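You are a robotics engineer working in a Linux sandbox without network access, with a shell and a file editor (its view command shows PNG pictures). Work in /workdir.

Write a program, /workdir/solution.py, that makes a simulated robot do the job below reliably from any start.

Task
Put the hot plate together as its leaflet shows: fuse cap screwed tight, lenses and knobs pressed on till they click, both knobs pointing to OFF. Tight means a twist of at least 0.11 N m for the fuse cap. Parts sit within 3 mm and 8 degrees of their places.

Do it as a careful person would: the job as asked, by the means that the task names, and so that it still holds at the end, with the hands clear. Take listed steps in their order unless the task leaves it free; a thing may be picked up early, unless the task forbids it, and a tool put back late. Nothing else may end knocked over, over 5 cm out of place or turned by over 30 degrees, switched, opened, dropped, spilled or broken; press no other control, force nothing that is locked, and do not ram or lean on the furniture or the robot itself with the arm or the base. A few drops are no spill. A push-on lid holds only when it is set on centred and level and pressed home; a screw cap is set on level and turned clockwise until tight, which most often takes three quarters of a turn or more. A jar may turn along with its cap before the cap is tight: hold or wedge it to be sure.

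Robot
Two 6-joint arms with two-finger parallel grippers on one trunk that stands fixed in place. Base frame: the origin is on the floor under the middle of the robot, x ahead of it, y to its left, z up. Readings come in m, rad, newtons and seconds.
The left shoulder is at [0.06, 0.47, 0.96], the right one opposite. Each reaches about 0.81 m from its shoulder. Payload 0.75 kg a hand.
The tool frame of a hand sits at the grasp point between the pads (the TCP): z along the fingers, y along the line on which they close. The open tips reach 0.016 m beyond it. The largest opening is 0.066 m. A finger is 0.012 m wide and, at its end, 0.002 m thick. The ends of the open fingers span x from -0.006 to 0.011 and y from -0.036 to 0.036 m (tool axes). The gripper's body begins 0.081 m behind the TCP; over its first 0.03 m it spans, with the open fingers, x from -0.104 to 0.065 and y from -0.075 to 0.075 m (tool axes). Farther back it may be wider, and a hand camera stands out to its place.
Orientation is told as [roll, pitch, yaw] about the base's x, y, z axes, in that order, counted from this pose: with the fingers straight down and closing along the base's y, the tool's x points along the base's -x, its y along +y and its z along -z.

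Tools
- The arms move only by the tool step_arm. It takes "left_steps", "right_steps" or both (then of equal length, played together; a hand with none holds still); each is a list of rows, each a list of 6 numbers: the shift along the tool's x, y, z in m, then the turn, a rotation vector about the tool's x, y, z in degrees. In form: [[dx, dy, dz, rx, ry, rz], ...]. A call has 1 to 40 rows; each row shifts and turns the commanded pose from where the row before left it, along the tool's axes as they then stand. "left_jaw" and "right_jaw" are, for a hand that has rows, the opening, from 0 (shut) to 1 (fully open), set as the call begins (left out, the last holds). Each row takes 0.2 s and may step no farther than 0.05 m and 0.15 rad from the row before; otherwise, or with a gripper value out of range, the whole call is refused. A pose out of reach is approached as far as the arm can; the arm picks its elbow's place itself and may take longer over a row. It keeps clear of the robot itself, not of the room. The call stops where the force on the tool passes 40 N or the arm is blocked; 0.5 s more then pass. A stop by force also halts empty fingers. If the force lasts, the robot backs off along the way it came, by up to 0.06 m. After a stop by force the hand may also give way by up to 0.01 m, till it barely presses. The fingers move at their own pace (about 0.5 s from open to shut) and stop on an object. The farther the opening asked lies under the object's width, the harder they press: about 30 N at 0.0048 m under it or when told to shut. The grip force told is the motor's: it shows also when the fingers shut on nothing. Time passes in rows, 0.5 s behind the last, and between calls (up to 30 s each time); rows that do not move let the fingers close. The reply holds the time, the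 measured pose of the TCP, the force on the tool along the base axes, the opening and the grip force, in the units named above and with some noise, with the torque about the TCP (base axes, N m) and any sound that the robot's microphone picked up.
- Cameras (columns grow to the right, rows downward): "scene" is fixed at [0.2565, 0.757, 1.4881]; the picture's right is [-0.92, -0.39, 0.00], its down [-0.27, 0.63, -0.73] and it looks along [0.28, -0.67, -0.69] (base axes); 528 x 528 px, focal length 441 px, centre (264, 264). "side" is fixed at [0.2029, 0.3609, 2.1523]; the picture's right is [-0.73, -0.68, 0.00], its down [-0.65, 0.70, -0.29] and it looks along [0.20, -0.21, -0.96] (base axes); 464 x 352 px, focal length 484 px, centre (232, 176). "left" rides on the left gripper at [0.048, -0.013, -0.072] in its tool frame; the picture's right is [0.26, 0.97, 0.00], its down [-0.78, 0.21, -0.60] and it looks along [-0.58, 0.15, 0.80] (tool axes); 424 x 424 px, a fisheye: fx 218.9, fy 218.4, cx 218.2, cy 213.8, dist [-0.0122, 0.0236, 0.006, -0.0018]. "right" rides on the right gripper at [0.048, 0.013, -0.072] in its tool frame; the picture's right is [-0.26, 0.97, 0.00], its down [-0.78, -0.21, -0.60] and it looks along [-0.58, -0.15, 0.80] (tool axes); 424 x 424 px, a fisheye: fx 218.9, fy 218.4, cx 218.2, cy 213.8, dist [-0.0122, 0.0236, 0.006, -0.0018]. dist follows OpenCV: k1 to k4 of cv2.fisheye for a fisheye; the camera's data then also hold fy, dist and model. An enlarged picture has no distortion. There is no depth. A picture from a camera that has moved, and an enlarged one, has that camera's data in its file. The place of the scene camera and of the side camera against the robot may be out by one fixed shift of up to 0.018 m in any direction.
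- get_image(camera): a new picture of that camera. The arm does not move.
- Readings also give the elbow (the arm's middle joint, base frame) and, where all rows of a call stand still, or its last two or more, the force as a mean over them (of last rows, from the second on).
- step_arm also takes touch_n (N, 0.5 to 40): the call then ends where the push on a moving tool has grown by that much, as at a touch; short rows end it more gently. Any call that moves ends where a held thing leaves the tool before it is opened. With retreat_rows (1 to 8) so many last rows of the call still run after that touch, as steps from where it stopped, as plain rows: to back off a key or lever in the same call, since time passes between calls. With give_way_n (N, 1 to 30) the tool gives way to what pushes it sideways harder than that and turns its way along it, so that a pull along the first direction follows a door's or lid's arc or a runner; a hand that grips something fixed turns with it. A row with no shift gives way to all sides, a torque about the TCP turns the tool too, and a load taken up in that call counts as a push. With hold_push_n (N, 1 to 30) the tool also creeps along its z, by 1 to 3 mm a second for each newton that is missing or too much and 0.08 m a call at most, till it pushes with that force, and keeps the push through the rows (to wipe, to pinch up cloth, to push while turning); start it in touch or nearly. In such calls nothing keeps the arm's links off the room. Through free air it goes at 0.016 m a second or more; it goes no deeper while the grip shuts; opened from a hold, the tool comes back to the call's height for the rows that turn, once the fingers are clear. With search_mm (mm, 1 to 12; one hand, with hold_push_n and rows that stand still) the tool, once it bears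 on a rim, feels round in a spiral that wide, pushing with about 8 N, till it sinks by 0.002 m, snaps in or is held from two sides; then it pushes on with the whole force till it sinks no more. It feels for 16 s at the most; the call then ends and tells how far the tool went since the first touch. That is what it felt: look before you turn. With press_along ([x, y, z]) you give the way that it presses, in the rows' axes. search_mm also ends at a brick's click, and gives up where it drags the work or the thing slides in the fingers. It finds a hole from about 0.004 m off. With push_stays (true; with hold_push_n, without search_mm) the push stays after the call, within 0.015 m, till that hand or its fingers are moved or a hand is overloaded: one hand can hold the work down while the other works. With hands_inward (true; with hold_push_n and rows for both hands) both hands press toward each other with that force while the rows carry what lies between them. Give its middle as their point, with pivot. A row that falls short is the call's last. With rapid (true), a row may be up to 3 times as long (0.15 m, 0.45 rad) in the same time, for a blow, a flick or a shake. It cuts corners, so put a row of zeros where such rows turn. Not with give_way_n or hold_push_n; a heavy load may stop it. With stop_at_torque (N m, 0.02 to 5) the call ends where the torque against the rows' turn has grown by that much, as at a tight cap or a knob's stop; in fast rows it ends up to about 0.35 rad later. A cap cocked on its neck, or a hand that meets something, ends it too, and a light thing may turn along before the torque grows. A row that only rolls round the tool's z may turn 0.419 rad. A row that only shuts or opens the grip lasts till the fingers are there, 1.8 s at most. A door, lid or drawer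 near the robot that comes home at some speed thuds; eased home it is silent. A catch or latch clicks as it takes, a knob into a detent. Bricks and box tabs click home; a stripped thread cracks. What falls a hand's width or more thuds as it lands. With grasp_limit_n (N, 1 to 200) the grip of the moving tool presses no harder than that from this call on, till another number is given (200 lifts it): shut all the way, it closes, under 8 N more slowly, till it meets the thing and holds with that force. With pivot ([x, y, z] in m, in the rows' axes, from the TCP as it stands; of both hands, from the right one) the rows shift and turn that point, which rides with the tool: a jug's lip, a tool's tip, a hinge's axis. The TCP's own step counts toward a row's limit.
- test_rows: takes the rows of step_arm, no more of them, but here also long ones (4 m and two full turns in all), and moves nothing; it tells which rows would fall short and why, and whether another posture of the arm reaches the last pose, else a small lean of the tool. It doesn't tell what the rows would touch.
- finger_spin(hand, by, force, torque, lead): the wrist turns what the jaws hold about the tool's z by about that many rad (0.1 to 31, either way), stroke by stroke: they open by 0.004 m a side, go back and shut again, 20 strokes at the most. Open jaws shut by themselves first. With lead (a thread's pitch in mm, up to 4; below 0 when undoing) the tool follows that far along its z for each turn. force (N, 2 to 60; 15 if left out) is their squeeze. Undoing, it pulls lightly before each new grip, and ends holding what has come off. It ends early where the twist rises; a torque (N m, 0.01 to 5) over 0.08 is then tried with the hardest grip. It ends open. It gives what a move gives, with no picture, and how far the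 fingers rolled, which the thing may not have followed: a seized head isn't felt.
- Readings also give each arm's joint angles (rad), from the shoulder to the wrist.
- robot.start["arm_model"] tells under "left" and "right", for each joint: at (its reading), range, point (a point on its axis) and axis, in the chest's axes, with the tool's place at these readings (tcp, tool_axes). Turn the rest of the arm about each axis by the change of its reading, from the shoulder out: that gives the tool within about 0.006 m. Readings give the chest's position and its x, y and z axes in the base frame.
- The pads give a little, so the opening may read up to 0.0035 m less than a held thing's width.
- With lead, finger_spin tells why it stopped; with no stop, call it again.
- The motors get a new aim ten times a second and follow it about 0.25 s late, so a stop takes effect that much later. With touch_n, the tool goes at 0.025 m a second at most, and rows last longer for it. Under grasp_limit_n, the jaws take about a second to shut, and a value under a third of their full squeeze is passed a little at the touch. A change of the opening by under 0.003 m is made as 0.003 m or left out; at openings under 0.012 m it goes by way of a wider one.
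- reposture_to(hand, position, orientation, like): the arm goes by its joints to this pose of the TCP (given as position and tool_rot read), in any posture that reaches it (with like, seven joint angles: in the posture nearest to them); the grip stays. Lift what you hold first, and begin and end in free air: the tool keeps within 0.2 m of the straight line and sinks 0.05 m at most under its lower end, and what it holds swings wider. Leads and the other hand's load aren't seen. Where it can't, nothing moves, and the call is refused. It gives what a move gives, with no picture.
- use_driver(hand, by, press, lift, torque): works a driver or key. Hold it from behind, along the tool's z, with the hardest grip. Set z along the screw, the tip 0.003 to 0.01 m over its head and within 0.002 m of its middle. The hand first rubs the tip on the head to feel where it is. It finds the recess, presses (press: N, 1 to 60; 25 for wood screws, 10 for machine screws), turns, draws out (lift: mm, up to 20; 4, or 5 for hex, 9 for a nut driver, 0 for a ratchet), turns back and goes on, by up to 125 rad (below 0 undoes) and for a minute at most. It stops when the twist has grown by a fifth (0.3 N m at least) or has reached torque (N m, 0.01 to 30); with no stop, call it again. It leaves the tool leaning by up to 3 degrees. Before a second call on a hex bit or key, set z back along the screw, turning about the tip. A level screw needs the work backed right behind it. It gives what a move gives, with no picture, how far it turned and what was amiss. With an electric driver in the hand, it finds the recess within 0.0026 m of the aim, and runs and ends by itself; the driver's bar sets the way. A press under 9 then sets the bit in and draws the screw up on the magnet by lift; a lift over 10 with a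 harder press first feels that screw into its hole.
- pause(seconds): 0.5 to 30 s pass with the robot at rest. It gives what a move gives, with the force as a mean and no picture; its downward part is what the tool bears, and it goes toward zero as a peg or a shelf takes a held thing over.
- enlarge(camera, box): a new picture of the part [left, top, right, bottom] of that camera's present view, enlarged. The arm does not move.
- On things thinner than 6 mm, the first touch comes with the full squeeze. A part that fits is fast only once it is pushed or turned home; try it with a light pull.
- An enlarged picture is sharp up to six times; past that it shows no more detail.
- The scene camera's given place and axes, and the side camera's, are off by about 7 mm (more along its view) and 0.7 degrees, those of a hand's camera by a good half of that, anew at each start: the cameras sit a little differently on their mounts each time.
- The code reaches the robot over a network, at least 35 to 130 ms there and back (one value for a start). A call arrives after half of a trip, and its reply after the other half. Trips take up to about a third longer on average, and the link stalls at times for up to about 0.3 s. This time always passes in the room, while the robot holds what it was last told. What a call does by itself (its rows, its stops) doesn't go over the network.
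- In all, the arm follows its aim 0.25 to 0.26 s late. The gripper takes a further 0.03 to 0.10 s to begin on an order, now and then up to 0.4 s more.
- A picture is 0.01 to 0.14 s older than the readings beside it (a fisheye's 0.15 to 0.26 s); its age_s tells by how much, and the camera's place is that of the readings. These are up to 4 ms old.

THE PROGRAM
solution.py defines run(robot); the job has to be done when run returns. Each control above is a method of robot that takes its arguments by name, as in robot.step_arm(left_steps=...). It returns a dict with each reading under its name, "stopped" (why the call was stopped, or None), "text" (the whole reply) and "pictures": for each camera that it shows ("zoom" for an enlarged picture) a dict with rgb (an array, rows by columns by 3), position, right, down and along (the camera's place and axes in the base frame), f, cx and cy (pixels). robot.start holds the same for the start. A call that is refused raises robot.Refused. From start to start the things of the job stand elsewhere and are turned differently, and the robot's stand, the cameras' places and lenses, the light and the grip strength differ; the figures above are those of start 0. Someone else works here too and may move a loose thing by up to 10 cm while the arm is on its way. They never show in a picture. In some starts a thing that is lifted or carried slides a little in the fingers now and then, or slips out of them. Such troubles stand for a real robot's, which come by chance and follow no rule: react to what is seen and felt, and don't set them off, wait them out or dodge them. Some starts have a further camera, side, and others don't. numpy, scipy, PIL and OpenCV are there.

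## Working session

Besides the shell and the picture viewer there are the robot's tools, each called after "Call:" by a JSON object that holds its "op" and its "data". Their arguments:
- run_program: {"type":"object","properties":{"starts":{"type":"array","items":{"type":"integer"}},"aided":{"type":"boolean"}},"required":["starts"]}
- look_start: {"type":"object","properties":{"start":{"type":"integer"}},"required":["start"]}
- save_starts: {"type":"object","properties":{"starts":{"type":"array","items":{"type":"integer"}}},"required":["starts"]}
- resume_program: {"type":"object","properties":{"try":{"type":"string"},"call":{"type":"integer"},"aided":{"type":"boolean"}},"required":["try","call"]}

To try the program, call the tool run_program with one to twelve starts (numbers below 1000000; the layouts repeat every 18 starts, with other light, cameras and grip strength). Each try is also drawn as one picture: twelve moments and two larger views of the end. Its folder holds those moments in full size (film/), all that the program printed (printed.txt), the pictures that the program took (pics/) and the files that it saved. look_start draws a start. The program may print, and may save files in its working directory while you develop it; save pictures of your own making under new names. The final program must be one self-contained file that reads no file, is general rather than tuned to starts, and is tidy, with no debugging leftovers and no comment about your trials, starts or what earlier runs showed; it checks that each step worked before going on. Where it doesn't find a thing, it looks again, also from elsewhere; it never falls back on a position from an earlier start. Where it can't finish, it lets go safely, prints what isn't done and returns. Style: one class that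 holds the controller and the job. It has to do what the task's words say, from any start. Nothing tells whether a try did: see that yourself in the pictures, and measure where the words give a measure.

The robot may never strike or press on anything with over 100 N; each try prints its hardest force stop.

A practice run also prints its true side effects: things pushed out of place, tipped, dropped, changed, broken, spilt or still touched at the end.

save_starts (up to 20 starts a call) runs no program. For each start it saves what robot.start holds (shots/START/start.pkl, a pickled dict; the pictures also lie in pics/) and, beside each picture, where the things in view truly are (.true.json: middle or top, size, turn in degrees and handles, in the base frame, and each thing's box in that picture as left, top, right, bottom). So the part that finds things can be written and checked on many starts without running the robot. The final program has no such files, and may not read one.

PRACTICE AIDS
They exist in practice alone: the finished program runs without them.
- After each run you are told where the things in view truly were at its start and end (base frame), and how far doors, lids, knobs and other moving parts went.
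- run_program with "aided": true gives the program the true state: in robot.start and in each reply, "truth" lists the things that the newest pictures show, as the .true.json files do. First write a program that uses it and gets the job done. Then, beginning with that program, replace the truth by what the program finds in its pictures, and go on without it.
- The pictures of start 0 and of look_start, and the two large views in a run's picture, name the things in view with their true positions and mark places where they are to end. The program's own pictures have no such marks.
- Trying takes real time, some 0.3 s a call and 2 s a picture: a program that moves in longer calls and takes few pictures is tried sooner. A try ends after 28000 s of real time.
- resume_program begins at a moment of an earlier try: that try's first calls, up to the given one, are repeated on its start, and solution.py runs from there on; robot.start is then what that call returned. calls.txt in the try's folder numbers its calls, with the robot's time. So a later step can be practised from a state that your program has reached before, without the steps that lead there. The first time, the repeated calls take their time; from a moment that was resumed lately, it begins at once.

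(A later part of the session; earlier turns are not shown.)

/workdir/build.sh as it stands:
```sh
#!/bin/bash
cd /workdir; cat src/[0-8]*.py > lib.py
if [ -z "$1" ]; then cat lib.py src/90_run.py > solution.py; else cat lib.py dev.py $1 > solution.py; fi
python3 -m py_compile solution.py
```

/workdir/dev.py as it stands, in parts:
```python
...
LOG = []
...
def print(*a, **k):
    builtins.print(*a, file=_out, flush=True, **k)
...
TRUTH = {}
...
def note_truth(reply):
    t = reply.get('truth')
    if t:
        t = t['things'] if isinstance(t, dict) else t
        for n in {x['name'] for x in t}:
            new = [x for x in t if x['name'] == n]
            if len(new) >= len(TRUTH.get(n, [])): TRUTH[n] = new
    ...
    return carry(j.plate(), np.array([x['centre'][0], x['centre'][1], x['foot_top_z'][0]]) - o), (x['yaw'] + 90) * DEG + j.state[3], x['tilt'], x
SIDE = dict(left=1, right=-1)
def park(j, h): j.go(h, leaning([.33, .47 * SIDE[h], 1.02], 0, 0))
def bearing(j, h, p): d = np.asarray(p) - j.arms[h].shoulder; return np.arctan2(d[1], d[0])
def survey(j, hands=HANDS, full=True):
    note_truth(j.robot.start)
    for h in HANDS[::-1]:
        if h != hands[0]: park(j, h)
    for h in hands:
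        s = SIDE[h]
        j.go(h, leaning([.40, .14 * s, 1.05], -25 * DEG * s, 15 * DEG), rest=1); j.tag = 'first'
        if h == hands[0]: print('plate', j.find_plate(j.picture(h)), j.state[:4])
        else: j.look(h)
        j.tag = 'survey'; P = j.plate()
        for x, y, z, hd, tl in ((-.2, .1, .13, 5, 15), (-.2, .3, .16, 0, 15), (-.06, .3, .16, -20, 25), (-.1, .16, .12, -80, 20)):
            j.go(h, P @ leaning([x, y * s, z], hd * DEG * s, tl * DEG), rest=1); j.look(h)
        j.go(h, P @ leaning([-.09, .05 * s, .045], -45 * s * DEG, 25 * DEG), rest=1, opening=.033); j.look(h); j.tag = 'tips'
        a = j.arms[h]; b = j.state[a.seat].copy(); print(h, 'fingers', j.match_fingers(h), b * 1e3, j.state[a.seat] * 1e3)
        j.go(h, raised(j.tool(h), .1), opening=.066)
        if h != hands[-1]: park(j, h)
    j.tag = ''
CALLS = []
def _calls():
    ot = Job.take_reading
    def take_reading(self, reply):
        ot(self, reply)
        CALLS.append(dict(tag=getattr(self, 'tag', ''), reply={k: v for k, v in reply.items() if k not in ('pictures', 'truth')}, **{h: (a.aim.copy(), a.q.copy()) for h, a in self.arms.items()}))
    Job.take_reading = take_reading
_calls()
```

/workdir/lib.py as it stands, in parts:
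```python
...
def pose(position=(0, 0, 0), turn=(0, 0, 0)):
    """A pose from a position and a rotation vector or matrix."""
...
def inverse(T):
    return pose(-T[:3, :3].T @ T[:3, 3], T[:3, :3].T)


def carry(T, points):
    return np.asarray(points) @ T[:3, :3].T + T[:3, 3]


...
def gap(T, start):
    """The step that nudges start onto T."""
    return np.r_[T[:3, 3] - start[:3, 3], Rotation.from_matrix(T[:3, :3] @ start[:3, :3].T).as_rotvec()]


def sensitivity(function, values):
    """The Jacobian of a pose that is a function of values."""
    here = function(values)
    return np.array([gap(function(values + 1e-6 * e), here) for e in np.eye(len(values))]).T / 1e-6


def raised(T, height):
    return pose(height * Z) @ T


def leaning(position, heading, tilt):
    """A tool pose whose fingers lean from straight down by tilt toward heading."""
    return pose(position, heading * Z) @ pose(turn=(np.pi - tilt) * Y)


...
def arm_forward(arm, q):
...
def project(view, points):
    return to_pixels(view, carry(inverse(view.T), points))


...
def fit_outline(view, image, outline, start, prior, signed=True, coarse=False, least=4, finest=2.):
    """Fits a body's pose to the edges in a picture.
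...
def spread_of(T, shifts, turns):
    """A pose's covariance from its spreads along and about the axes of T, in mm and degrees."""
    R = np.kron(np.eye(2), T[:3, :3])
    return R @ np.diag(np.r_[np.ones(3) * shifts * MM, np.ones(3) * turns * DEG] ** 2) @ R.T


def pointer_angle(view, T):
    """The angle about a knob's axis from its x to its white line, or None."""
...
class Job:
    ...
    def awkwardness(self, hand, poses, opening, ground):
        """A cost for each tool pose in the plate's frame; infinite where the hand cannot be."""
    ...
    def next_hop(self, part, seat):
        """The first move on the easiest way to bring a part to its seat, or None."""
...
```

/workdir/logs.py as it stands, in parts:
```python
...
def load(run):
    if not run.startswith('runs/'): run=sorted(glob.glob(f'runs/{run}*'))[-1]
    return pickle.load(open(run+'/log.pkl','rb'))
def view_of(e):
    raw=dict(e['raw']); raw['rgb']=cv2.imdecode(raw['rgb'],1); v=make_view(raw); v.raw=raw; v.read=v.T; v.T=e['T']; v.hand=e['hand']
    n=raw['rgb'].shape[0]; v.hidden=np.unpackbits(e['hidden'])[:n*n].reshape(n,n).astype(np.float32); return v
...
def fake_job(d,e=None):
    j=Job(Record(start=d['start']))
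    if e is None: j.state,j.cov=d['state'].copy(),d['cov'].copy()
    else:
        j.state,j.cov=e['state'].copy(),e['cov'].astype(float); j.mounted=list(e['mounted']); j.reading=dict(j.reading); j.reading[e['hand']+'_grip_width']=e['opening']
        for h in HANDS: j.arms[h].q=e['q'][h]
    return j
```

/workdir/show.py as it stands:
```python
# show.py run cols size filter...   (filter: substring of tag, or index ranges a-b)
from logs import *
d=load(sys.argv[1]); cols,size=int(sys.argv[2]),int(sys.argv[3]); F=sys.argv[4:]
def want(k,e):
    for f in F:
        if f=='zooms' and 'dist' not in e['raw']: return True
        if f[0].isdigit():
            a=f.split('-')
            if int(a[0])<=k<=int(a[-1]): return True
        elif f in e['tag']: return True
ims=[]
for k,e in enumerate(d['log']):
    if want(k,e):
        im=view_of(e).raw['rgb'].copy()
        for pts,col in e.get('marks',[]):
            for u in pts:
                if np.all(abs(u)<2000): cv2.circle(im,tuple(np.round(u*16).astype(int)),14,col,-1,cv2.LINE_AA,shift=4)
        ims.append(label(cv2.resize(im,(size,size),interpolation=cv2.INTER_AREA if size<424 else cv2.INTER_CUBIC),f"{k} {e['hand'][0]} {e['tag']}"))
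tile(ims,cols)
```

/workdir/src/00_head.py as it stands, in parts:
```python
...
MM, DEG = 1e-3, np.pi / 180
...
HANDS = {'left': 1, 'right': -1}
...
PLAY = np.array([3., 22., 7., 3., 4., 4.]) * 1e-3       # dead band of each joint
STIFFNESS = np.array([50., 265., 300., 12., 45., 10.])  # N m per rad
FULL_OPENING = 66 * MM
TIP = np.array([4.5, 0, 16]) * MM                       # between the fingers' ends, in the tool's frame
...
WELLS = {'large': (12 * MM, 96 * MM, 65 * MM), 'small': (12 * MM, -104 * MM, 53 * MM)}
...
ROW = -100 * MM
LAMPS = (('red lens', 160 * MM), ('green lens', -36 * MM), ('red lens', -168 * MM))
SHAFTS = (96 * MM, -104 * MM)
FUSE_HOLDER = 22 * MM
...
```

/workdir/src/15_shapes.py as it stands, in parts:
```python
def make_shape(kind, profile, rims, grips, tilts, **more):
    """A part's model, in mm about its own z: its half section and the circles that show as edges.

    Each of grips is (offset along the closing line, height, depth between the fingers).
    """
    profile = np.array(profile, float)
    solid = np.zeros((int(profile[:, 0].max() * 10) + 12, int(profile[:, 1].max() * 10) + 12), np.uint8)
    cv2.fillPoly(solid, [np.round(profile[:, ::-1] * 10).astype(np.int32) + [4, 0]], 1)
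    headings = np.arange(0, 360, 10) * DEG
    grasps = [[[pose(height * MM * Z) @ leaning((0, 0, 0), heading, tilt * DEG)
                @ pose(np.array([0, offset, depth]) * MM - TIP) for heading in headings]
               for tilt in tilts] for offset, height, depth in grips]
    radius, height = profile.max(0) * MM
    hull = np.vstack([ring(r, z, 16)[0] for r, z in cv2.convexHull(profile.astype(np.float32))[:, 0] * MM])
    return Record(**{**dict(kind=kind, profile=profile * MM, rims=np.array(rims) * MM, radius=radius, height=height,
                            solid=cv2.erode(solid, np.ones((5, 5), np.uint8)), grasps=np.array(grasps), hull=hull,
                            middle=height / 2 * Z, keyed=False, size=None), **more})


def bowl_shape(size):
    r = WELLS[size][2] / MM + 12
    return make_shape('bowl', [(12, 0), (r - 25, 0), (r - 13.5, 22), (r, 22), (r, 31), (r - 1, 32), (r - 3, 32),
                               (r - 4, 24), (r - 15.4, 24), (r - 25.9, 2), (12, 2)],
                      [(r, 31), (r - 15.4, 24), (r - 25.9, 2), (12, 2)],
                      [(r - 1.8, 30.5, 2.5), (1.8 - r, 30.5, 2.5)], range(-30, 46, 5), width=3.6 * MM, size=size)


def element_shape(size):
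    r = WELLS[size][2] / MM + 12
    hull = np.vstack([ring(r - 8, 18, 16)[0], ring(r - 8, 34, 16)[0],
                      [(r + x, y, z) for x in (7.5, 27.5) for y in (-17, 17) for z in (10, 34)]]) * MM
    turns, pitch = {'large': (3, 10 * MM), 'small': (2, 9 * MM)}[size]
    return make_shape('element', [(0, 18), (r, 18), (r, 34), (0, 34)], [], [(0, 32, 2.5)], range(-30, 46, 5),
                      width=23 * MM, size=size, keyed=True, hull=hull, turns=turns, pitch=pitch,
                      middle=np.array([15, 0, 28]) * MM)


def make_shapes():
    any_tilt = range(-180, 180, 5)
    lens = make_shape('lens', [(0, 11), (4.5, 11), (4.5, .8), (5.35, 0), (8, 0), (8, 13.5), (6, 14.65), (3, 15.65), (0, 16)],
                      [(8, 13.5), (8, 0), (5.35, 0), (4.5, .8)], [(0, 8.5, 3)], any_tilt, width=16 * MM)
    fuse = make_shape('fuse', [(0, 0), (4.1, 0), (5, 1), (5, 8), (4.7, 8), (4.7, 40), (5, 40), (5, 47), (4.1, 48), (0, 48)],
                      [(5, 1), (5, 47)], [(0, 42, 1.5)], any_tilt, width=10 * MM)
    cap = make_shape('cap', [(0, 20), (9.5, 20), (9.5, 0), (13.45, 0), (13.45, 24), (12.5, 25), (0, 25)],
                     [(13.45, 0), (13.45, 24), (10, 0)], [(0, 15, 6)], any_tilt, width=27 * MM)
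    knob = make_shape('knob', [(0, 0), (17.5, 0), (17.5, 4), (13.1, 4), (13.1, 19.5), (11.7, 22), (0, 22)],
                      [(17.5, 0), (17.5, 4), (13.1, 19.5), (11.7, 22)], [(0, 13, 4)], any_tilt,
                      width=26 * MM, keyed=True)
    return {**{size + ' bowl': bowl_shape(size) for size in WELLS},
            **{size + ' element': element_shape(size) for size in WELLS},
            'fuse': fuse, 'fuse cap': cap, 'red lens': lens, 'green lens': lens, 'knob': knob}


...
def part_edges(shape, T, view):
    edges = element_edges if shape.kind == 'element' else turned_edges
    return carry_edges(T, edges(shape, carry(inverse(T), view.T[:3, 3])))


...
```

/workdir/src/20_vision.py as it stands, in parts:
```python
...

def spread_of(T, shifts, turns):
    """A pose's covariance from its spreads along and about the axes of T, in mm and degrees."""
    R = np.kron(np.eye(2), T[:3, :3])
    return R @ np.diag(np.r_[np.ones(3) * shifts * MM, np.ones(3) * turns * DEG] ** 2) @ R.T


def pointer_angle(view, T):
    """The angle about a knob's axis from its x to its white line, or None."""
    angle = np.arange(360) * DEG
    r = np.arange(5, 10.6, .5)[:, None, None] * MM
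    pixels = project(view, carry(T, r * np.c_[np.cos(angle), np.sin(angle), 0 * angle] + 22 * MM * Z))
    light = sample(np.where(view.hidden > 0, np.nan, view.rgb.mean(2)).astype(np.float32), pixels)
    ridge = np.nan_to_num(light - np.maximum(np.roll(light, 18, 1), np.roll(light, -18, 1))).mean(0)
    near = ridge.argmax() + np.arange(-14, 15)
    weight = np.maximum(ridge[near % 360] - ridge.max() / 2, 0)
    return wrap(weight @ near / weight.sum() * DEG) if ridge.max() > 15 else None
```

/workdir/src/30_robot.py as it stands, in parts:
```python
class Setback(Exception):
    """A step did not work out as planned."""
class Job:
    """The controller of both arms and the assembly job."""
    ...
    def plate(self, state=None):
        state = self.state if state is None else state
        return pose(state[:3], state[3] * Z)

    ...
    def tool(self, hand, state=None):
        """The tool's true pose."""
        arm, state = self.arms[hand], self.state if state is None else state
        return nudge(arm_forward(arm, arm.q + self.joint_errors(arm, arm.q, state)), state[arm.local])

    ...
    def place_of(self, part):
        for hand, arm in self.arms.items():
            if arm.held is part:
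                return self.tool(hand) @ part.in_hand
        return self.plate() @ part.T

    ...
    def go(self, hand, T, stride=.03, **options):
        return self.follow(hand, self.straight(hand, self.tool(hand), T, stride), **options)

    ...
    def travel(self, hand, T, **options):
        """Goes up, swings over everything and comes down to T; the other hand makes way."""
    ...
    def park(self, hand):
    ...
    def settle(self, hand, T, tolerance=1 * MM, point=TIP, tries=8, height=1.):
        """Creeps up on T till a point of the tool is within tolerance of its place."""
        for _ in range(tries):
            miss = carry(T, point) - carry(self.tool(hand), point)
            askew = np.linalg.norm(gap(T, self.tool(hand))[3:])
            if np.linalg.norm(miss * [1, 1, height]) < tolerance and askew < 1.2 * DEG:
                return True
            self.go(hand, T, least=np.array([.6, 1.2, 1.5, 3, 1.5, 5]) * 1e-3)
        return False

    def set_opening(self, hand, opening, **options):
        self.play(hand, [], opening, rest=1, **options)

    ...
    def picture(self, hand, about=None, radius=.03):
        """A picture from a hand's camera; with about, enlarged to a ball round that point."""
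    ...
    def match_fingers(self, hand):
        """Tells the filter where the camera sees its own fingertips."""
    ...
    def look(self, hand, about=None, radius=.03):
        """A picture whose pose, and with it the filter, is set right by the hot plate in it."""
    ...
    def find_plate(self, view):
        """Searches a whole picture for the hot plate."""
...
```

View /workdir/start0/pics/000_scene.png

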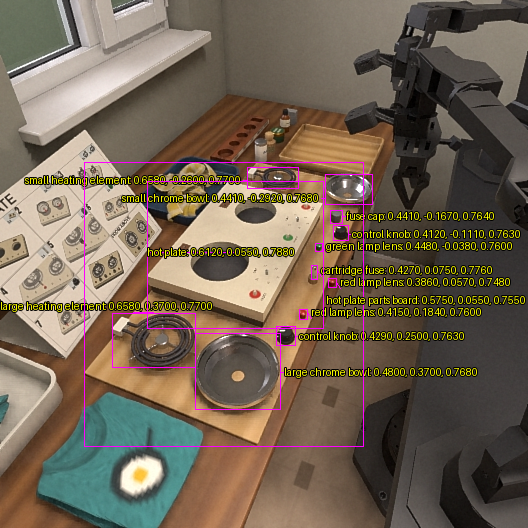

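```bash
cd /workdir && ls runs; ls runs/009_start9 runs/009_start9/* | head -60; python3 - <<'E'
import json,glob
t=json.load(open(glob.glob('shots/9/pics/*scene.true.json')[0]))
print(t.keys())
for x in t['things']: print(x)
E
cat e7.py; cat runs/012*/printed.txt | tail -40
```

```text
002_start0
003_start0
004_start0
005_start6
006_start1
006_start14
007_start1
008_start14
009_start9
010_start2
010_start9
011_start9
012_start9
runs/009_start9/calls.txt
runs/009_start9/film.png
runs/009_start9/log.pkl
runs/009_start9/out.txt
runs/009_start9/printed.txt
runs/009_start9/solution.py

runs/009_start9:
calls.txt
film
film.png
log.pkl
out.txt
pics
printed.txt
solution.py

runs/009_start9/film:
00_0s.png
01_13s.png
02_26s.png
03_39s.png
04_50s.png
05_62s.png
06_75s.png
07_87s.png
08_102s.png
09_116s.png
10_130s.png
11_146s.png

runs/009_start9/pics:
000_left.json
000_left.png
000_right.json
000_right.png
000_scene.json
000_scene.png
000_side.json
000_side.png
003_left.json
003_left.png
006_left.json
006_left.png
008_left.json
008_left.png
010_left.json
010_left.png
013_left.json
013_left.png
015_left.json
015_left.png
016_zoom.json
016_zoom.png
021_right.json
021_right.png
023_right.json
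023_right.png
026_right.json
026_right.png
dict_keys(['time_s', 'things'])
{'name': 'large chrome bowl', 'centre': [0.38, 0.37, 0.768], 'size': [0.153, 0.153, 0.032], 'yaw': -90.0, 'tilt': 0, 'foot_top_z': [0.752, 0.784], 'box': [128, 322, 199, 381]}
{'name': 'large heating element', 'centre': [0.558, 0.37, 0.77], 'size': [0.129, 0.176, 0.032], 'yaw': -90.0, 'tilt': 0, 'foot_top_z': [0.754, 0.786], 'box': [87, 282, 147, 331]}
{'name': 'small chrome bowl', 'centre': [0.379, -0.282, 0.768], 'size': [0.129, 0.129, 0.032], 'yaw': 120.0, 'tilt': 0, 'foot_top_z': [0.752, 0.784], 'box': [330, 196, 380, 232]}
{'name': 'small heating element', 'centre': [0.558, -0.26, 0.77], 'size': [0.106, 0.152, 0.032], 'yaw': -90.0, 'tilt': 0, 'foot_top_z': [0.754, 0.786], 'box': [276, 170, 323, 202]}
{'name': 'cartridge fuse', 'centre': [0.327, 0.075, 0.776], 'size': [0.01, 0.01, 0.048], 'yaw': -90.0, 'tilt': 0, 'foot_top_z': [0.752, 0.8], 'box': [272, 286, 276, 299]}
{'name': 'control knob', 'centre': [0.304, 0.155, 0.763], 'size': [0.035, 0.035, 0.022], 'yaw': -80.0, 'tilt': 0, 'foot_top_z': [0.752, 0.774], 'box': [249, 314, 265, 331]}
{'name': 'control knob', 'centre': [0.307, -0.126, 0.763], 'size': [0.035, 0.035, 0.022], 'yaw': 87.0, 'tilt': 0, 'foot_top_z': [0.752, 0.774], 'box': [328, 254, 343, 269]}
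{'name': 'red lamp lens', 'centre': [0.3, 0.099, 0.76], 'size': [0.016, 0.016, 0.016], 'yaw': -77.0, 'tilt': 0, 'foot_top_z': [0.752, 0.768], 'box': [272, 306, 278, 315]}
{'name': 'red lamp lens', 'centre': [0.351, 0.15, 0.76], 'size': [0.016, 0.016, 0.016], 'yaw': 171.0, 'tilt': 0, 'foot_top_z': [0.752, 0.768], 'box': [241, 306, 248, 315]}
{'name': 'green lamp lens', 'centre': [0.327, -0.07, 0.76], 'size': [0.016, 0.016, 0.016], 'yaw': -90.0, 'tilt': 0, 'foot_top_z': [0.752, 0.768], 'box': [311, 265, 318, 273]}
{'name': 'fuse cap', 'centre': [0.343, 0.019, 0.764], 'size': [0.027, 0.027, 0.025], 'yaw': 32.0, 'tilt': 0, 'foot_top_z': [0.752, 0.777], 'box': [280, 275, 291, 290]}
{'name': 'hot plate', 'centre': [0.512, 0.055, 0.788], 'size': [0.4, 0.272, 0.072], 'yaw': -90.0, 'tilt': 0, 'foot_top_z': [0.752, 0.824], 'box': [130, 188, 322, 327]}
{'name': 'hot plate parts board', 'centre': [0.475, 0.055, 0.755], 'size': [0.84, 0.36, 0.03], 'yaw': -90.0, 'tilt': 0, 'foot_top_z': [0.74, 0.77], 'box': [56, 163, 397, 411]}
{'name': 'hot plate leaflet', 'centre': [0.777, 0.237, 0.873], 'size': [0.42, 0.193, 0.265], 'yaw': -88.0, 'tilt': 0, 'foot_top_z': [0.74, 1.005], 'box': [0, 118, 190, 308]}
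def body(j):
    h='right'; survey(j,(h,)); a=j.arms[h]; P=j.plate()
    p=carry(P,[-.065,-.0,.024]); b=bearing(j,h,p); u=np.array([np.cos(b),np.sin(b),0]); w=np.cross(Z,u); T=leaning(p,b,15*DEG)
    def rep(t):
        R=j.reading; tip=carry(j.tool(h),[.0094,0,.016])-p; F=np.array(R[h+'_mean force']); M=np.array(R[h+'_torque'])
        print(t,'tip',np.round([tip@u*1e3,tip@w*1e3,tip[2]*1e3+24],1),'lag',((a.aim-a.q)*1e3).round(1),'F',np.round([F@u,F@w,F[2]],1),'M',np.round([M@u,M@w,M[2]],2),R['stopped'])
    def move(d): j.play(h,[arm_inverse(a,pose(d)@arm_forward(a,a.aim))],rest=2)
    j.go(h,T,opening=0); j.settle(h,T); j.look(h); j.settle(h,T); j.tag='press'+h
    for k in range(7): move(-.004*Z); rep('down')
    for n,d,s in ((10,-u,'in'),(14,u,'out'),(5,-u,'in'),(8,w,'left'),(14,-w,'right')):
        for k in range(n): move(d*.003); rep(s)
    for k in range(6): move(.01*Z); rep('up')
```

```bash
cd /workdir && python3 - <<'E'
import re
s=open('src/15_shapes.py').read()
s=s.replace('''    Each of grips is (offset along the closing line, height, depth between the fingers).
''','''    Each of grips is (offset along the closing line, height, depth between the fingers,
    share of a leaning fingertip's dip by which it is raised).
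''')
s=s.replace('''    grasps = [[[pose(height * MM * Z) @ leaning((0, 0, 0), heading, tilt * DEG)
                @ pose(np.array([0, offset, depth]) * MM - TIP) for heading in headings]
               for tilt in tilts] for offset, height, depth in grips]''','''    grasps = [[[leaning((height + share * 5 * abs(np.sin(tilt * DEG))) * MM * Z, heading, tilt * DEG)
                @ pose(np.array([0, offset, depth]) * MM - TIP) for heading in headings]
               for tilt in tilts] for offset, height, depth, share in grips]''')
s=s.replace("[(r - 1.8, 30.5, 2.5), (1.8 - r, 30.5, 2.5)]","[(r - 1.8, 28, 3, 1), (1.8 - r, 28, 3, 1)]")
s=s.replace("[(0, 32, 2.5)]","[(0, 30, 3, 1)]").replace("[(0, 8.5, 3)]","[(0, 8.5, 3, 0)]").replace("[(0, 42, 1.5)]","[(0, 42, 1.5, 0)]").replace("[(0, 15, 6)]","[(0, 15, 6, 0)]").replace("[(0, 13, 4)]","[(0, 13, 4, 0)]")
open('src/15_shapes.py','w').write(s)
E
cat > src/50_handle.py <<'E'

    # ---------------------------------------------------------------- handling

    def fit_part(self, view, shape, T, prior):
        fit = fit_outline(view, view.rgb, lambda T: part_edges(shape, T, view), T, prior, signed=False,
                          coarse=True, least=10, finest=3. if view.dist is None else 2.)
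        fit.share = fit.agree / max(fit.seen, 20)
        if shape.kind == 'knob':
            angle = pointer_angle(view, fit.T)
            fit.T = fit.T @ pose(turn=(angle or 0) * Z)
        return fit

    def examine(self, hand, part, shifts, turns, anchor=True):
        """Measures a part anew, starting from where it is thought to be. Tells whether it is there."""
        shape = part.shape
        large = shape.radius > 30 * MM
        if anchor or large:
            view = self.look(hand)
        T = self.place_of(part)
        if not large:
            view = self.picture(hand, carry(T, shape.middle), np.hypot(shape.radius, shape.height / 2) + 3 * np.max(shifts) * MM)
        holding = self.arms[hand].held is part
        fit = self.fit_part(view, shape, T, spread_of(self.tool(hand) if holding else pose(), shifts, turns))
        if fit.share < .35:
            return False
        if holding:
            part.in_hand = inverse(self.tool(hand)) @ fit.T
        else:
            part.T = inverse(self.plate()) @ fit.T
        return True

    def free_opening(self, hand, part, T):
        """How far the fingers can open round a part with the tool at T, in the plate's frame."""
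        ground = self.ground(part)
        for spare in np.array([7, 5, 3.5]) * MM:
            if np.isfinite(self.awkwardness(hand, T[None], part.shape.width + 2 * spare + 2 * MM, ground)[0]):
                break
        return part.shape.width + 2 * spare

    def take(self, hop):
        hand, part, shape = hop.hand, hop.part, hop.part.shape

        def grasp():
            return self.plate() @ part.T @ hop.grasp

        opening = self.free_opening(hand, part, part.T @ hop.grasp)
        self.travel(hand, raised(grasp(), 45 * MM), opening=opening, rest=1)
        if not self.examine(hand, part, (3, 3, 1), (1.5, 1.5, 4)):
            raise Setback('the part is not where it was')
        clear = carry(self.place_of(part), shape.hull)[:, 2].max() + 7 * MM - carry(grasp(), TIP)[2]
        self.go(hand, raised(grasp(), clear), rest=1)
        if not self.examine(hand, part, (1.5, 1.5, 1), (1, 1, 1.5), anchor=False):
            raise Setback('the part is not where it was')
        self.settle(hand, raised(grasp(), clear), 1.5 * MM, height=.3)
        self.go(hand, raised(grasp(), 2.5 * MM), stride=5 * MM)
        self.settle(hand, grasp(), 1 * MM, tries=5)
        part.in_hand = inverse(self.tool(hand)) @ self.place_of(part)
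        part.in_hand[1, 3] = inverse(hop.grasp)[1, 3]
        self.set_opening(hand, 0)
        if not -4.5 * MM < self.opening(hand) - shape.width < 2 * MM:
            raise Setback('the fingers missed the part')
        self.arms[hand].held = part
        self.go(hand, raised(self.tool(hand), 30 * MM), stride=8 * MM, rest=1)

    def push(self, hand, force, point):
        """Makes a point of the tool push straight down, wherever it now is."""
        arm = self.arms[hand]
        give = -force * sensitivity(lambda q: arm_forward(arm, q) @ pose(point), arm.q)[2] / STIFFNESS
        return self.play(hand, [arm.q + give + np.clip(4 * give, -PLAY / 2, PLAY / 2)], rest=2)

    def lower(self, hand, goal, entry, floor=-4 * MM):
        """Lowers the held part toward goal till something bears it, and tells its height over goal."""
        part, stalls = self.arms[hand].held, 0
        height = self.place_of(part)[2, 3] - goal[2, 3]
        while stalls < 2 and height > floor:
            step = 3 * MM if height > entry - 4 * MM else max(3 * MM, (height - 3 * MM) / 2)
            target = raised(goal, height - step)
            if height < entry - 4 * MM:
                target[:2, 3] = (target[:2, 3] + 2 * self.place_of(part)[:2, 3]) / 3
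            self.go(hand, target @ inverse(part.in_hand), least=FINE)
            before, height = height, self.place_of(part)[2, 3] - goal[2, 3]
            stalls = stalls + 1 if before - height < step / 3 else 0
        return height

    def bring(self, hand, goal, entry):
        """Carries the held part to just over the place where it enters its seat."""
        part = self.arms[hand].held

        def over(height):
            return raised(self.plate() @ goal, entry + height) @ inverse(part.in_hand)

        self.travel(hand, over(18 * MM), rest=1)
        if not self.examine(hand, part, (1.5, .5, 1.5), (3, 3, 3)):
            raise Setback('the part has slipped')
        self.go(hand, over(7 * MM), stride=6 * MM)
        self.settle(hand, over(4 * MM), .8 * MM, part.in_hand[:3, 3], height=.3)
        if not self.examine(hand, part, (.7, .3, .7), (1, 1, 1)):
            raise Setback('the part has slipped')
        self.settle(hand, over(3 * MM), .7 * MM, part.in_hand[:3, 3], height=.3)

    def let_go(self, hand):
        arm = self.arms[hand]
        part = arm.held
        self.push(hand, 0, TIP)
        part.T = inverse(self.plate()) @ self.place_of(part)
        here = self.tool(hand)
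        self.set_opening(hand, self.free_opening(hand, part, inverse(self.plate()) @ here))
        arm.held = None
        for height in (4, 12, 35):
            self.go(hand, raised(here, height * MM), stride=8 * MM)
E
python3 - <<'E'
s=open('/workdir/src/00_head.py').read()
s=s.replace("STIFFNESS = ","FINE = np.array([.6, 1.2, 1.5, 3, 1.5, 5]) * 1e-3       # a joint is not corrected by less\nSTIFFNESS = ")
open('/workdir/src/00_head.py','w').write(s)
s=open('/workdir/src/30_robot.py').read()
s=s.replace("least=np.array([.6, 1.2, 1.5, 3, 1.5, 5]) * 1e-3)","least=FINE)")
open('/workdir/src/30_robot.py','w').write(s)
s=open('/workdir/dev.py').read()
a=s.index("SIDE = dict"); b=s.index("CALLS = []")
s=s[:a]+'''def bearing(j, h, p): d = np.asarray(p) - j.arms[h].shoulder; return np.arctan2(d[1], d[0])
def survey(j, hands=tuple(HANDS), full=True):
    note_truth(j.robot.start)
    for h in hands:
        s = HANDS[h]
        j.travel(h, leaning([.40, .14 * s, 1.05], -25 * DEG * s, 15 * DEG), rest=1); j.tag = 'first'
        if h == hands[0]: print('plate', j.find_plate(j.picture(h)), j.state[:4])
        else: j.look(h)
        j.tag = 'survey'; P = j.plate()
        for x, y, z, hd, tl in ((-.2, .1, .13, 5, 15), (-.2, .3, .16, 0, 15), (-.06, .3, .16, -20, 25), (-.1, .16, .12, -80, 20)):
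            j.travel(h, P @ leaning([x, y * s, z], hd * DEG * s, tl * DEG), rest=1); j.look(h)
        j.travel(h, P @ leaning([-.09, .05 * s, .045], -45 * s * DEG, 25 * DEG), rest=1, opening=.033); j.look(h); j.tag = 'tips'
        a = j.arms[h]; b = j.state[a.seat].copy(); print(h, 'fingers', j.match_fingers(h), b * 1e3, j.state[a.seat] * 1e3)
    j.tag = ''
NAMES = {'large chrome bowl': 'large bowl', 'small chrome bowl': 'small bowl', 'large heating element': 'large element', 'small heating element': 'small element', 'cartridge fuse': 'fuse', 'fuse cap': 'fuse cap', 'red lamp lens': 'red lens', 'green lamp lens': 'green lens', 'control knob': 'knob'}
def true_parts(j):
    P = TRUTH['hot plate'][0]['centre']; o = np.array([P[0] - .0012, P[1], .812]); parts = []
    for n, xs in TRUTH.items():
        if n in NAMES:
            for x in xs:
                s = j.shapes[NAMES[n]]; R = pose(turn=(x['yaw'] + 90) * DEG * Z) @ pose(turn=(x['tilt'] if x['tilt'] > 60 else 0) * DEG * X)
                c = (s.hull.max(0) + s.hull.min(0)) / 2 if s.kind != 'element' else np.array([.0167, 0, .018])
                parts.append(Record(name=NAMES[n], shape=s, T=pose(np.array(x['centre']) - o) @ R @ pose(-c), done=False, true=x))
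    return parts
def say_truth(j, name):
    note_truth(j.robot.get_image(camera='scene'))
    P = TRUTH['hot plate'][0]['centre']; o = np.array([P[0] - .0012, P[1], .812])
    for n, xs in TRUTH.items():
        if NAMES.get(n) == name:
            for x in xs: print('   TRUE', name, ((np.array(x['centre']) - o) * 1e3).round(1), 'foot', round((x['foot_top_z'][0] - .812) * 1e3, 1), 'top', round((x['foot_top_z'][1] - .812) * 1e3, 1), 'yaw', x['yaw'] + 90, 'tilt', x['tilt'], {k: v for k, v in x.items() if k not in ('name', 'centre', 'size', 'yaw', 'tilt', 'foot_top_z', 'box')})
def mm(g): return np.r_[g[:3] / MM, g[3:] / DEG].round(1)
def _fits():
    of = Job.fit_part
    def fit_part(self, view, shape, T, prior, *a, **k):
        f = of(self, view, shape, T, prior, *a, **k)
        if hasattr(view, 'index'):
            e = LOG[view.index]; name = [n for n, s in self.shapes.items() if s is shape][0]
            e['marks'] = [(project(view, part_edges(shape, T, view)[0]), (0, 90, 255)), (project(view, part_edges(shape, f.T, view)[0]), (0, 255, 0))]
            e.setdefault('fits', []).append(dict(name=name, start=T, prior=prior, T=f.T, tool=self.tool(view.hand), plate=self.plate(), held=self.arms[view.hand].held is not None))
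            if getattr(self, 'verbose', 0): print('  fit', view.index, name, f.agree, f.seen, mm(gap(f.T, T)))
        return f
    Job.fit_part = fit_part
_fits()
'''+s[b:]
open('/workdir/dev.py','w').write(s)
E
cat > e8.py <<'E'
SEATS=[(s+' bowl',pose([x,y,-.022]),.022) for s,(x,y,r) in WELLS.items()]+[(s+' element',pose([x,y,-.016]),.016) for s,(x,y,r) in WELLS.items()]+[('fuse',pose([ROW,FUSE_HOLDER,-.028]),.036),('fuse cap',pose([ROW,FUSE_HOLDER,.001]),.02)]+[(n,pose([ROW,y,0]),.010) for n,y in LAMPS]+[('knob',pose([ROW,y,0]),.012) for y in SHAFTS]
def trace(j):
    op=Job.play
    def play(self,hand,aims,*a,**k):
        r=op(self,hand,aims,*a,**k); arm=self.arms[hand]; R=self.reading
        if getattr(self,'watch',None) is not None:
            g=gap(self.place_of(arm.held) if arm.held else self.tool(hand), self.plate()@self.watch)
            print('    ',mm(g),'w',round(self.opening(hand)*1e3,1),'F',R[hand+'_contact_force'],'M',R[hand+'_torque'],R['stopped'] or '',{k:v for k,v in R.items() if 'sound' in k or 'heard' in k or 'micro' in k} or '',self.sounds or ''); self.sounds=[]
        return r
    Job.play=play
def body(j):
    survey(j); j.parts=true_parts(j); j.verbose=1; trace(j)
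    for n,seat,entry in SEATS:
        p=min([p for p in j.parts if p.name==n and not p.done],key=lambda p:(p.T[1,3]*-np.sign(seat[1,3])))
        print('=====',n,j.reading['clock']); j.tag=n; j.watch=None
        hop=j.next_hop(p,seat); h=hop.hand; print(h,hop.cost,hop.final,'tilt',np.arccos(-hop.grasp[2,2])/DEG)
        try:
            j.take(hop); print('taken w',j.opening(h),j.reading[h+'_finger_force'],'in hand',mm(gap(p.in_hand,inverse(hop.grasp))))
            j.bring(h,hop.goal,entry); print('in hand',mm(gap(p.in_hand,inverse(hop.grasp)))); j.watch=hop.goal
            left=j.lower(h,j.plate()@hop.goal,entry); print('left',left*1e3); say_truth(j,n)
            if p.shape.kind in('lens','knob'):
                for f in (6,10,14,18,22,26):
                    print('push',f); j.push(h,f,p.in_hand[:3,3])
                    if 'click' in j.reading['text'].lower(): print(j.reading['text']); break
            j.watch=None; j.let_go(h); p.done=True; j.mounted.append(n); j.examine(h,p,(2,2,2),(2,2,3)); print('seen',mm(gap(p.T,hop.goal))); say_truth(j,n)
        except Setback as e:
            print('SETBACK',e); j.watch=None
            if j.arms[h].held: break
            j.set_opening(h,.045); j.go(h,raised(j.tool(h),.05))
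    for h in HANDS: j.park(h)
E
./build.sh e8.py && echo ok
```

```text
ok
```

Call:
{"op": "run_program", "data": {"starts": [9], "aided": true}}

```text
start 9: the program ran to its end; ended at 69 s after 41 calls; force stops 0; side effects: hp bowl large is still touched; picture: runs/013_start9/film.png
truly, at the start (base frame, m): large chrome bowl middle [0.38, 0.37, 0.768], turned -90.0 degrees; large heating element middle [0.558, 0.37, 0.77], turned -90.0 degrees; small chrome bowl middle [0.379, -0.282, 0.768], turned 120.0 degrees; small heating element middle [0.558, -0.26, 0.77], turned -90.0 degrees; cartridge fuse middle [0.327, 0.075, 0.776], turned -90.0 degrees; control knob middle [0.304, 0.155, 0.763], turned -80.0 degrees; control knob middle [0.307, -0.126, 0.763], turned 87.0 degrees; red lamp lens middle [0.3, 0.099, 0.76], turned -77.0 degrees; red lamp lens middle [0.351, 0.15, 0.76], turned 171.0 degrees; green lamp lens middle [0.327, -0.07, 0.76], turned -90.0 degrees; fuse cap middle [0.343, 0.019, 0.764], turned 32.0 degrees; hot plate middle [0.512, 0.055, 0.788], turned -90.0 degrees; hot plate parts board middle [0.475, 0.055, 0.755], turned -90.0 degrees; hot plate leaflet middle [0.777, 0.237, 0.873], turned -88.0 degrees
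truly, at the end (base frame, m): large chrome bowl middle [0.326, 0.549, 0.991], turned -65.0 degrees; large heating element middle [0.558, 0.37, 0.77], turned -90.0 degrees; small chrome bowl middle [0.379, -0.282, 0.768], turned 120.0 degrees; small heating element middle [0.558, -0.26, 0.77], turned -90.0 degrees; cartridge fuse middle [0.327, 0.075, 0.776], turned -90.0 degrees; control knob middle [0.304, 0.155, 0.763], turned -80.0 degrees; control knob middle [0.307, -0.126, 0.763], turned 87.0 degrees; red lamp lens middle [0.3, 0.099, 0.76], turned -77.0 degrees; red lamp lens middle [0.351, 0.15, 0.76], turned 171.0 degrees; green lamp lens middle [0.327, -0.07, 0.76], turned -90.0 degrees; fuse cap middle [0.343, 0.019, 0.764], turned 32.0 degrees; bamboo tray middle [0.45, -0.52, 0.755], turned -90.0 degrees; folded teal t-shirt middle [0.485, 0.585, 0.771], turned -89.0 degrees; folded teal t-shirt middle [0.495, 0.589, 0.75], turned -91.0 degrees; palm brush middle [0.655, -0.47, 0.771], turned -90.0 degrees; scouring salt tub middle [0.655, -0.4, 0.773], turned -90.0 degrees
```

```bash
cd /workdir && cat runs/013*/out.txt; python3 show.py 013 3 424 bowl
```

```text
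plate True [0.527 0.064 0.806 0.03 ]
left fingers True [ 0.475  1.082  2.588 -2.473  6.497  0.529] [ 1.671  1.37   2.851 -2.43   6.017 -2.038]
right fingers True [ -5.193  -2.948  -5.447   4.683 -11.517   0.966] [ -2.647  -2.885  -2.54    5.74  -11.706   1.416]
===== large bowl 45.6
left 0.017302599615052417 True tilt 0.0
look 14 left True (30, 38, [-0.4, 0.3, -0.2], [-0.06, -0.04, 0.02])
  fit 14 large bowl 123 183 [-1.1  0.8  1.   0.3  0.1 -0. ]
look 15 left True (32, 42, [-0.2, 0.2, -0.3], [-0.03, -0.01, 0.01])
  fit 15 large bowl 109 156 [ 0.  -0.1  0.1 -0.1  0.2  0. ]
taken w 0.0036 24.8 in hand [ 0.3  0.   0.5  0.  -0.   0.1]
look 16 left True (59, 69, [-0.8, 0.2, -0.9], [0.04, 0.01, -0.04])
  fit 16 large bowl 20 131 [ 0.9 -1.5  1.4  4.9  2.4 -0. ]
SETBACK the part has slipped
```

View /workdir/tmp/a.png

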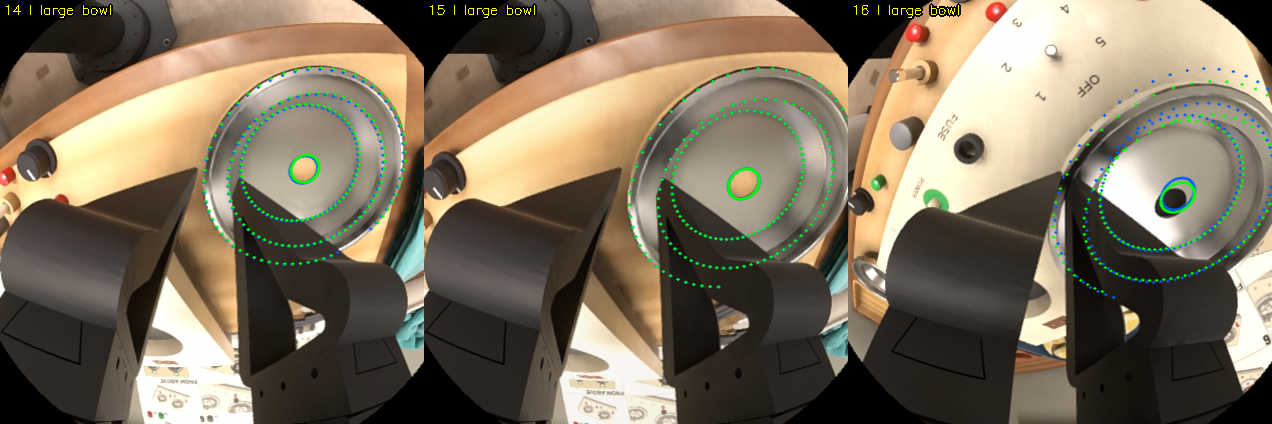

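```bash
cd /workdir && python3 - <<'E'
s=open('src/20_vision.py').read()
a=s.index("def spread_of"); b=s.index("def pointer_angle")
s=s[:a]+'''def spread_of(T, frame, shifts, turns):
    """The covariance of T from its spreads along and about the axes of frame, in mm and degrees."""
    R = np.kron(np.eye(2), frame[:3, :3])
    R[:3, 3:] = np.cross(frame[:3, :3].T, T[:3, 3] - frame[:3, 3]).T
    return R @ np.diag(np.r_[np.ones(3) * shifts * MM, np.ones(3) * turns * DEG] ** 2) @ R.T


'''+s[b:]
open('src/20_vision.py','w').write(s)
E
./build.sh e8.py; cat > t4.py <<'E'
from logs import *
def mm(g): return np.r_[g[:3] / MM, g[3:] / DEG].round(1)
d=load('013'); e=d['log'][16]; v=view_of(e); f=e['fits'][0]; j=fake_job(d,e); sh=j.shapes[f['name']]
tip=f['tool']@pose(TIP-.003*Z); ims=[]
for a in (-25,-20,-15,-10,-5,0,5,10,15,20):
    T=tip@pose(turn=a*DEG*X)@inverse(tip)@f['start']
    r=j.fit_part(v,sh,T,spread_of(T,tip,(1.5,.5,1.5),(3,3,3))); print(a,r.agree,r.seen,mm(gap(inverse(tip)@r.T@inverse(f['start'])@tip,np.eye(4))))
E
python3 t4.py
```

```text
-25 21 93 [ -0.8   0.1  -0.  -26.5   0.2   4.4]
-20 35 121 [ -0.4  -0.1   1.2 -17.2  -1.9   2.2]
-15 31 122 [ -0.4  -0.1   0.8 -16.8  -2.4   2.1]
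-10 17 134 [-0.2  0.3  0.7 -5.2  0.3  0.7]
-5 110 141 [-1.1  0.2  0.3  0.7 -0.7  5.4]
0 109 141 [-1.1  0.  -0.   0.9 -0.6  5.4]
5 108 141 [-1.   0.1 -0.1  0.9 -0.7  5.4]
10 100 141 [-1.1  0.4  0.   1.  -1.   5.3]
15 21 146 [ 0.1 -0.1 -0.  11.8  0.  -0.6]
20 14 143 [ 0.2  0.1  0.1 15.4  2.3  0. ]
```

```bash
cd /workdir && python3 - <<'E'
s=open('src/50_handle.py').read()
s=s.replace("        fit = self.fit_part(view, shape, T, spread_of(self.tool(hand) if holding else pose(), shifts, turns))","        frame = self.tool(hand) @ pose(TIP - 3 * MM * Z) if holding else pose(T[:3, 3])\n        fit = self.fit_part(view, shape, T, spread_of(T, frame, shifts, turns))")
s=s.replace("(1.5, .5, 1.5), (3, 3, 3))","(1.5, .5, 1.5), (3, 4, 5))")
open('src/50_handle.py','w').write(s)
E
./build.sh e8.py
```

```text
(no output)
```

Call:
{"op": "run_program", "data": {"starts": [9], "aided": true}}

```text
start 9: the program ran to its end; ended at 146 s after 123 calls; force stops 0; side effects: none; picture: runs/014_start9/film.png
truly, at the start (base frame, m): large chrome bowl middle [0.38, 0.37, 0.768], turned -90.0 degrees; large heating element middle [0.558, 0.37, 0.77], turned -90.0 degrees; small chrome bowl middle [0.379, -0.282, 0.768], turned 120.0 degrees; small heating element middle [0.558, -0.26, 0.77], turned -90.0 degrees; cartridge fuse middle [0.327, 0.075, 0.776], turned -90.0 degrees; control knob middle [0.304, 0.155, 0.763], turned -80.0 degrees; control knob middle [0.307, -0.126, 0.763], turned 87.0 degrees; red lamp lens middle [0.3, 0.099, 0.76], turned -77.0 degrees; red lamp lens middle [0.351, 0.15, 0.76], turned 171.0 degrees; green lamp lens middle [0.327, -0.07, 0.76], turned -90.0 degrees; fuse cap middle [0.343, 0.019, 0.764], turned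 32.0 degrees; hot plate middle [0.512, 0.055, 0.788], turned -90.0 degrees; hot plate parts board middle [0.475, 0.055, 0.755], turned -90.0 degrees; hot plate leaflet middle [0.777, 0.237, 0.873], turned -88.0 degrees
truly, at the end (base frame, m): large chrome bowl middle [0.524, 0.15, 0.806], turned -120.0 degrees; large heating element middle [0.559, 0.371, 0.77], turned -90.0 degrees; small chrome bowl middle [0.523, -0.048, 0.806], turned 81.0 degrees; small heating element middle [0.558, -0.26, 0.77], turned -90.0 degrees; cartridge fuse middle [0.327, 0.075, 0.776], turned -90.0 degrees; control knob middle [0.304, 0.155, 0.763], turned -80.0 degrees; control knob middle [0.307, -0.126, 0.763], turned 87.0 degrees; red lamp lens middle [0.3, 0.099, 0.76], turned -77.0 degrees; red lamp lens middle [0.351, 0.15, 0.76], turned 171.0 degrees; green lamp lens middle [0.327, -0.07, 0.76], turned -90.0 degrees; fuse cap middle [0.343, 0.019, 0.764], turned 32.0 degrees; folded teal t-shirt middle [0.485, 0.585, 0.771], turned -89.0 degrees; folded teal t-shirt middle [0.495, 0.589, 0.75], turned -91.0 degrees; hot plate leaflet middle [0.777, 0.237, 0.873], turned -88.0 degrees; bamboo tray middle [0.45, -0.52, 0.755], turned -90.0 degrees; hot plate middle [0.512, 0.055, 0.788], turned -90.0 degrees
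CRASH y", line 1033, in run
    try: body(j)
         ~~~~^^^
  File "solution.py", line 1124, in body
    hop=j.next_hop(p,seat); h=hop.hand; print(h,hop.cost,hop.final,'tilt',np.arccos(-hop.grasp[2,2])/DEG)
                              ^^^^^^^^
AttributeError: 'NoneType' object has no attribute 'hand'
```

```bash
cd /workdir && cat runs/014*/out.txt | cut -c1-200
```

```text
plate True [0.527 0.064 0.806 0.029]
left fingers True [ 0.648  1.041  2.313 -3.284  6.741  0.588] [ 1.645  1.304  2.864 -3.104  6.332 -2.276]
right fingers True [-4.234 -1.223 -4.661 -2.924 -4.197  0.993] [-3.206 -3.828 -3.024 -2.492 -3.358 -3.453]
===== large bowl 45.8
left 0.01706112769993259 True tilt 0.0
look 14 left True (28, 34, [-0.0, 0.1, -0.0], [-0.02, -0.01, 0.0])
  fit 14 large bowl 118 184 [-0.3  0.7  0.7  0.4  0.1 -0. ]
look 15 left True (31, 41, [-0.1, 0.2, -0.3], [-0.05, -0.01, 0.01])
  fit 15 large bowl 107 157 [-0.2 -0.   0.1 -0.1  0.1  0. ]
taken w 0.0039 24.8 in hand [ 0.3  0.   0.2 -0.1 -0.  -0.2]
look 16 left True (64, 67, [-0.5, 0.1, -1.2], [0.04, -0.02, -0.01])
  fit 16 large bowl 111 141 [ 3.5 -7.5 -1.2 -0.6  0.6 -5.9]
look 17 left True (75, 91, [-0.2, -0.2, -0.4], [-0.04, -0.01, -0.02])
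  fit 17 large bowl 110 141 [-0.1 -0.  -0.1 -0.   0.1 -0. ]
in hand [-8.  -0.7  1.4  0.7 -0.2  5.8]
     [ 0.8 -0.9 23.6 -0.1 -0.1  0.2] w 3.9 F [1.3, -2.0, 3.0] M [0.06, 0.28, 0.0]   
     [-0.5  0.1 20.1  0.3 -0.1  0.1] w 3.9 F [2.1, -0.7, 3.2] M [0.05, 0.3, -0.02]   
     [-0.5 -0.6 16.6 -0.2  0.1  0.1] w 3.9 F [-0.8, 0.0, 3.2] M [0.21, 0.19, -0.01]   
     [-0.3  0.3 10.4  0.2  0.1  0. ] w 3.9 F [0.9, -0.5, 3.5] M [0.07, 0.29, 0.02]   
     [-0.6  0.1  5.6  0.   0.  -0.2] w 3.9 F [1.4, -1.4, 2.5] M [0.18, 0.2, -0.04]   
     [-0.2 -0.3  4.   0.  -0.1 -0.3] w 3.9 F [1.1, -0.3, 3.2] M [0.18, 0.16, -0.04]   
     [-0.2 -0.3  1.3  0.1  0.  -0.3] w 3.9 F [-0.4, -0.4, 3.3] M [0.18, 0.16, -0.02]   
     [ 0.5 -0.9 -0.2 -0.1 -0.2 -0.2] w 3.9 F [-3.8, 3.2, 6.9] M [0.19, 0.19, -0.05]   
     [ 1.2 -1.5 -0.1 -0.2 -0.2  0.1] w 3.9 F [-11.9, 9.9, 5.8] M [-0.12, -0.15, 0.01]   
     [ 1.5 -1.7 -0.1 -0.2 -0.3  0.1] w 3.9 F [-3.5, 3.1, 11.0] M [0.28, 0.24, -0.04]   
left -0.11817669381686269
   TRUE large bowl [13.2 95.  -6. ] foot -22.0 top 10.0 yaw -30.0 tilt 0 {}
look 18 left True (104, 123, [-0.1, 0.3, -0.1], [0.02, 0.01, 0.03])
  fit 18 large bowl 139 172 [-0.8  0.5  0.4  0.1  0.7 -0. ]
seen [ 1.  -1.4  0.2 -0.1  0.4  0.1]
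   TRUE large bowl [13.2 95.  -6. ] foot -22.0 top 10.0 yaw -30.0 tilt 0 {}
===== small bowl 80.6
right 0.517850783873191 True tilt 4.999999999999992
look 19 right False (0, 0, [0.0, 0.0, 0.0], [0.0, 0.0, 0.0])
  fit 19 small bowl 147 206 [-0.5  0.3 -1.1 -0.2  0.5 -0. ]
look 20 right False (0, 0, [0.0, 0.0, 0.0], [0.0, 0.0, 0.0])
  fit 20 small bowl 120 169 [-0.3 -0.2 -0.5  0.1 -0.5 -0. ]
taken w 0.0047 25.3 in hand [-1.1  0.  -0.4  0.1 -0.   0.4]
look 21 right True (38, 51, [1.6, -1.4, 0.4], [-0.04, 0.11, 0.14])
  fit 21 small bowl 114 150 [-0.6  0.1 -1.  -0.5 -0.4  0.7]
look 22 right True (36, 53, [-0.2, -0.6, 0.4], [-0.02, 0.06, 0.05])
  fit 22 small bowl 110 150 [-0.1 -0.  -0.3 -0.1  0.1  0.1]
in hand [-0.4 -0.1  0.8  0.5 -0.5 -0.4]
     [ 0.1  0.7 22.6  0.2  0.   0.3] w 4.7 F [-5.0, -3.1, 1.5] M [-0.28, 0.11, -0.04]   
     [ 0.4  0.8 21.3  0.2  0.  -0. ] w 4.7 F [-0.7, 0.0, 3.3] M [-0.25, 0.24, -0.03]   
     [ 0.2  0.6 17.1  0.2  0.  -0.1] w 4.7 F [1.9, 2.6, 3.5] M [-0.18, 0.22, -0.04]   
     [ 0.4  0.7 11.6  0.2 -0.  -0.2] w 4.7 F [1.7, 1.2, 3.6] M [-0.2, 0.22, -0.04]   
     [ 0.1  0.5  7.7  0.2  0.  -0.2] w 4.7 F [-3.1, -2.6, 1.8] M [0.01, -0.02, 0.0]   
     [-0.8 -0.3  3.8 -0.   0.4 -0.3] w 4.7 F [-1.4, -1.3, 3.3] M [-0.24, 0.18, -0.03]   
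     [ 0.6 -0.7  1.4 -0.1 -0.1 -0.2] w 4.7 F [0.7, 1.1, 3.5] M [-0.16, 0.29, -0.07]   
     [ 1.1 -0.5 -0.9  0.  -0.3 -0.1] w 4.7 F [0.2, 1.7, 3.3] M [-0.26, 0.16, -0.02]   
     [ 0.8 -0.4 -1.3  0.2 -0.1 -0. ] w 4.7 F [-6.8, -7.2, 6.5] M [-0.32, 0.16, -0.02]   
     [ 1.   0.4 -1.3  0.3 -0.1  0. ] w 4.7 F [-10.8, -11.2, 7.0] M [-0.15, 0.1, 0.0]   
left -1.2791038032576862
   TRUE small bowl [  13.2 -103.    -6. ] foot -22.0 top 10.0 yaw 170.0 tilt 0 {}
look 23 right True (52, 60, [-0.9, -0.2, 0.6], [-0.05, 0.03, 0.07])
  fit 23 small bowl 135 185 [ 0.5  0.9  1.6  0.3 -0.5 -0. ]
seen [ 1.1  1.3  0.6  0.6 -0.5  0.1]
   TRUE small bowl [  13.2 -103.    -6. ] foot -22.0 top 10.0 yaw 170.0 tilt 0 {}
===== large element 129.7
left 5.448739162508634 True tilt 35.00000000000002
look 24 left False (6, 7, [0.1, -0.1, -0.0], [-0.01, 0.01, 0.01])
  fit 24 large element 137 199 [-0.4 -1.1 -0.3 -0.3  0.2  0.1]
look 25 left False (3, 6, [0.1, -0.2, -0.1], [0.04, 0.03, 0.01])
  fit 25 large element 112 167 [ 0.1 -0.   0.2 -0.1 -0.1  0.5]
SETBACK the fingers missed the part
===== small element 145.9
Traceback (most recent call last):
  File "solution.py", line 1033, in run
    try: body(j)
         ~~~~^^^
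  File "solution.py", line 1124, in body
    hop=j.next_hop(p,seat); h=hop.hand; print(h,hop.cost,hop.final,'tilt',np.arccos(-hop.grasp[2,2])/DEG)
                              ^^^^^^^^
AttributeError: 'NoneType' object has no attribute 'hand'
```

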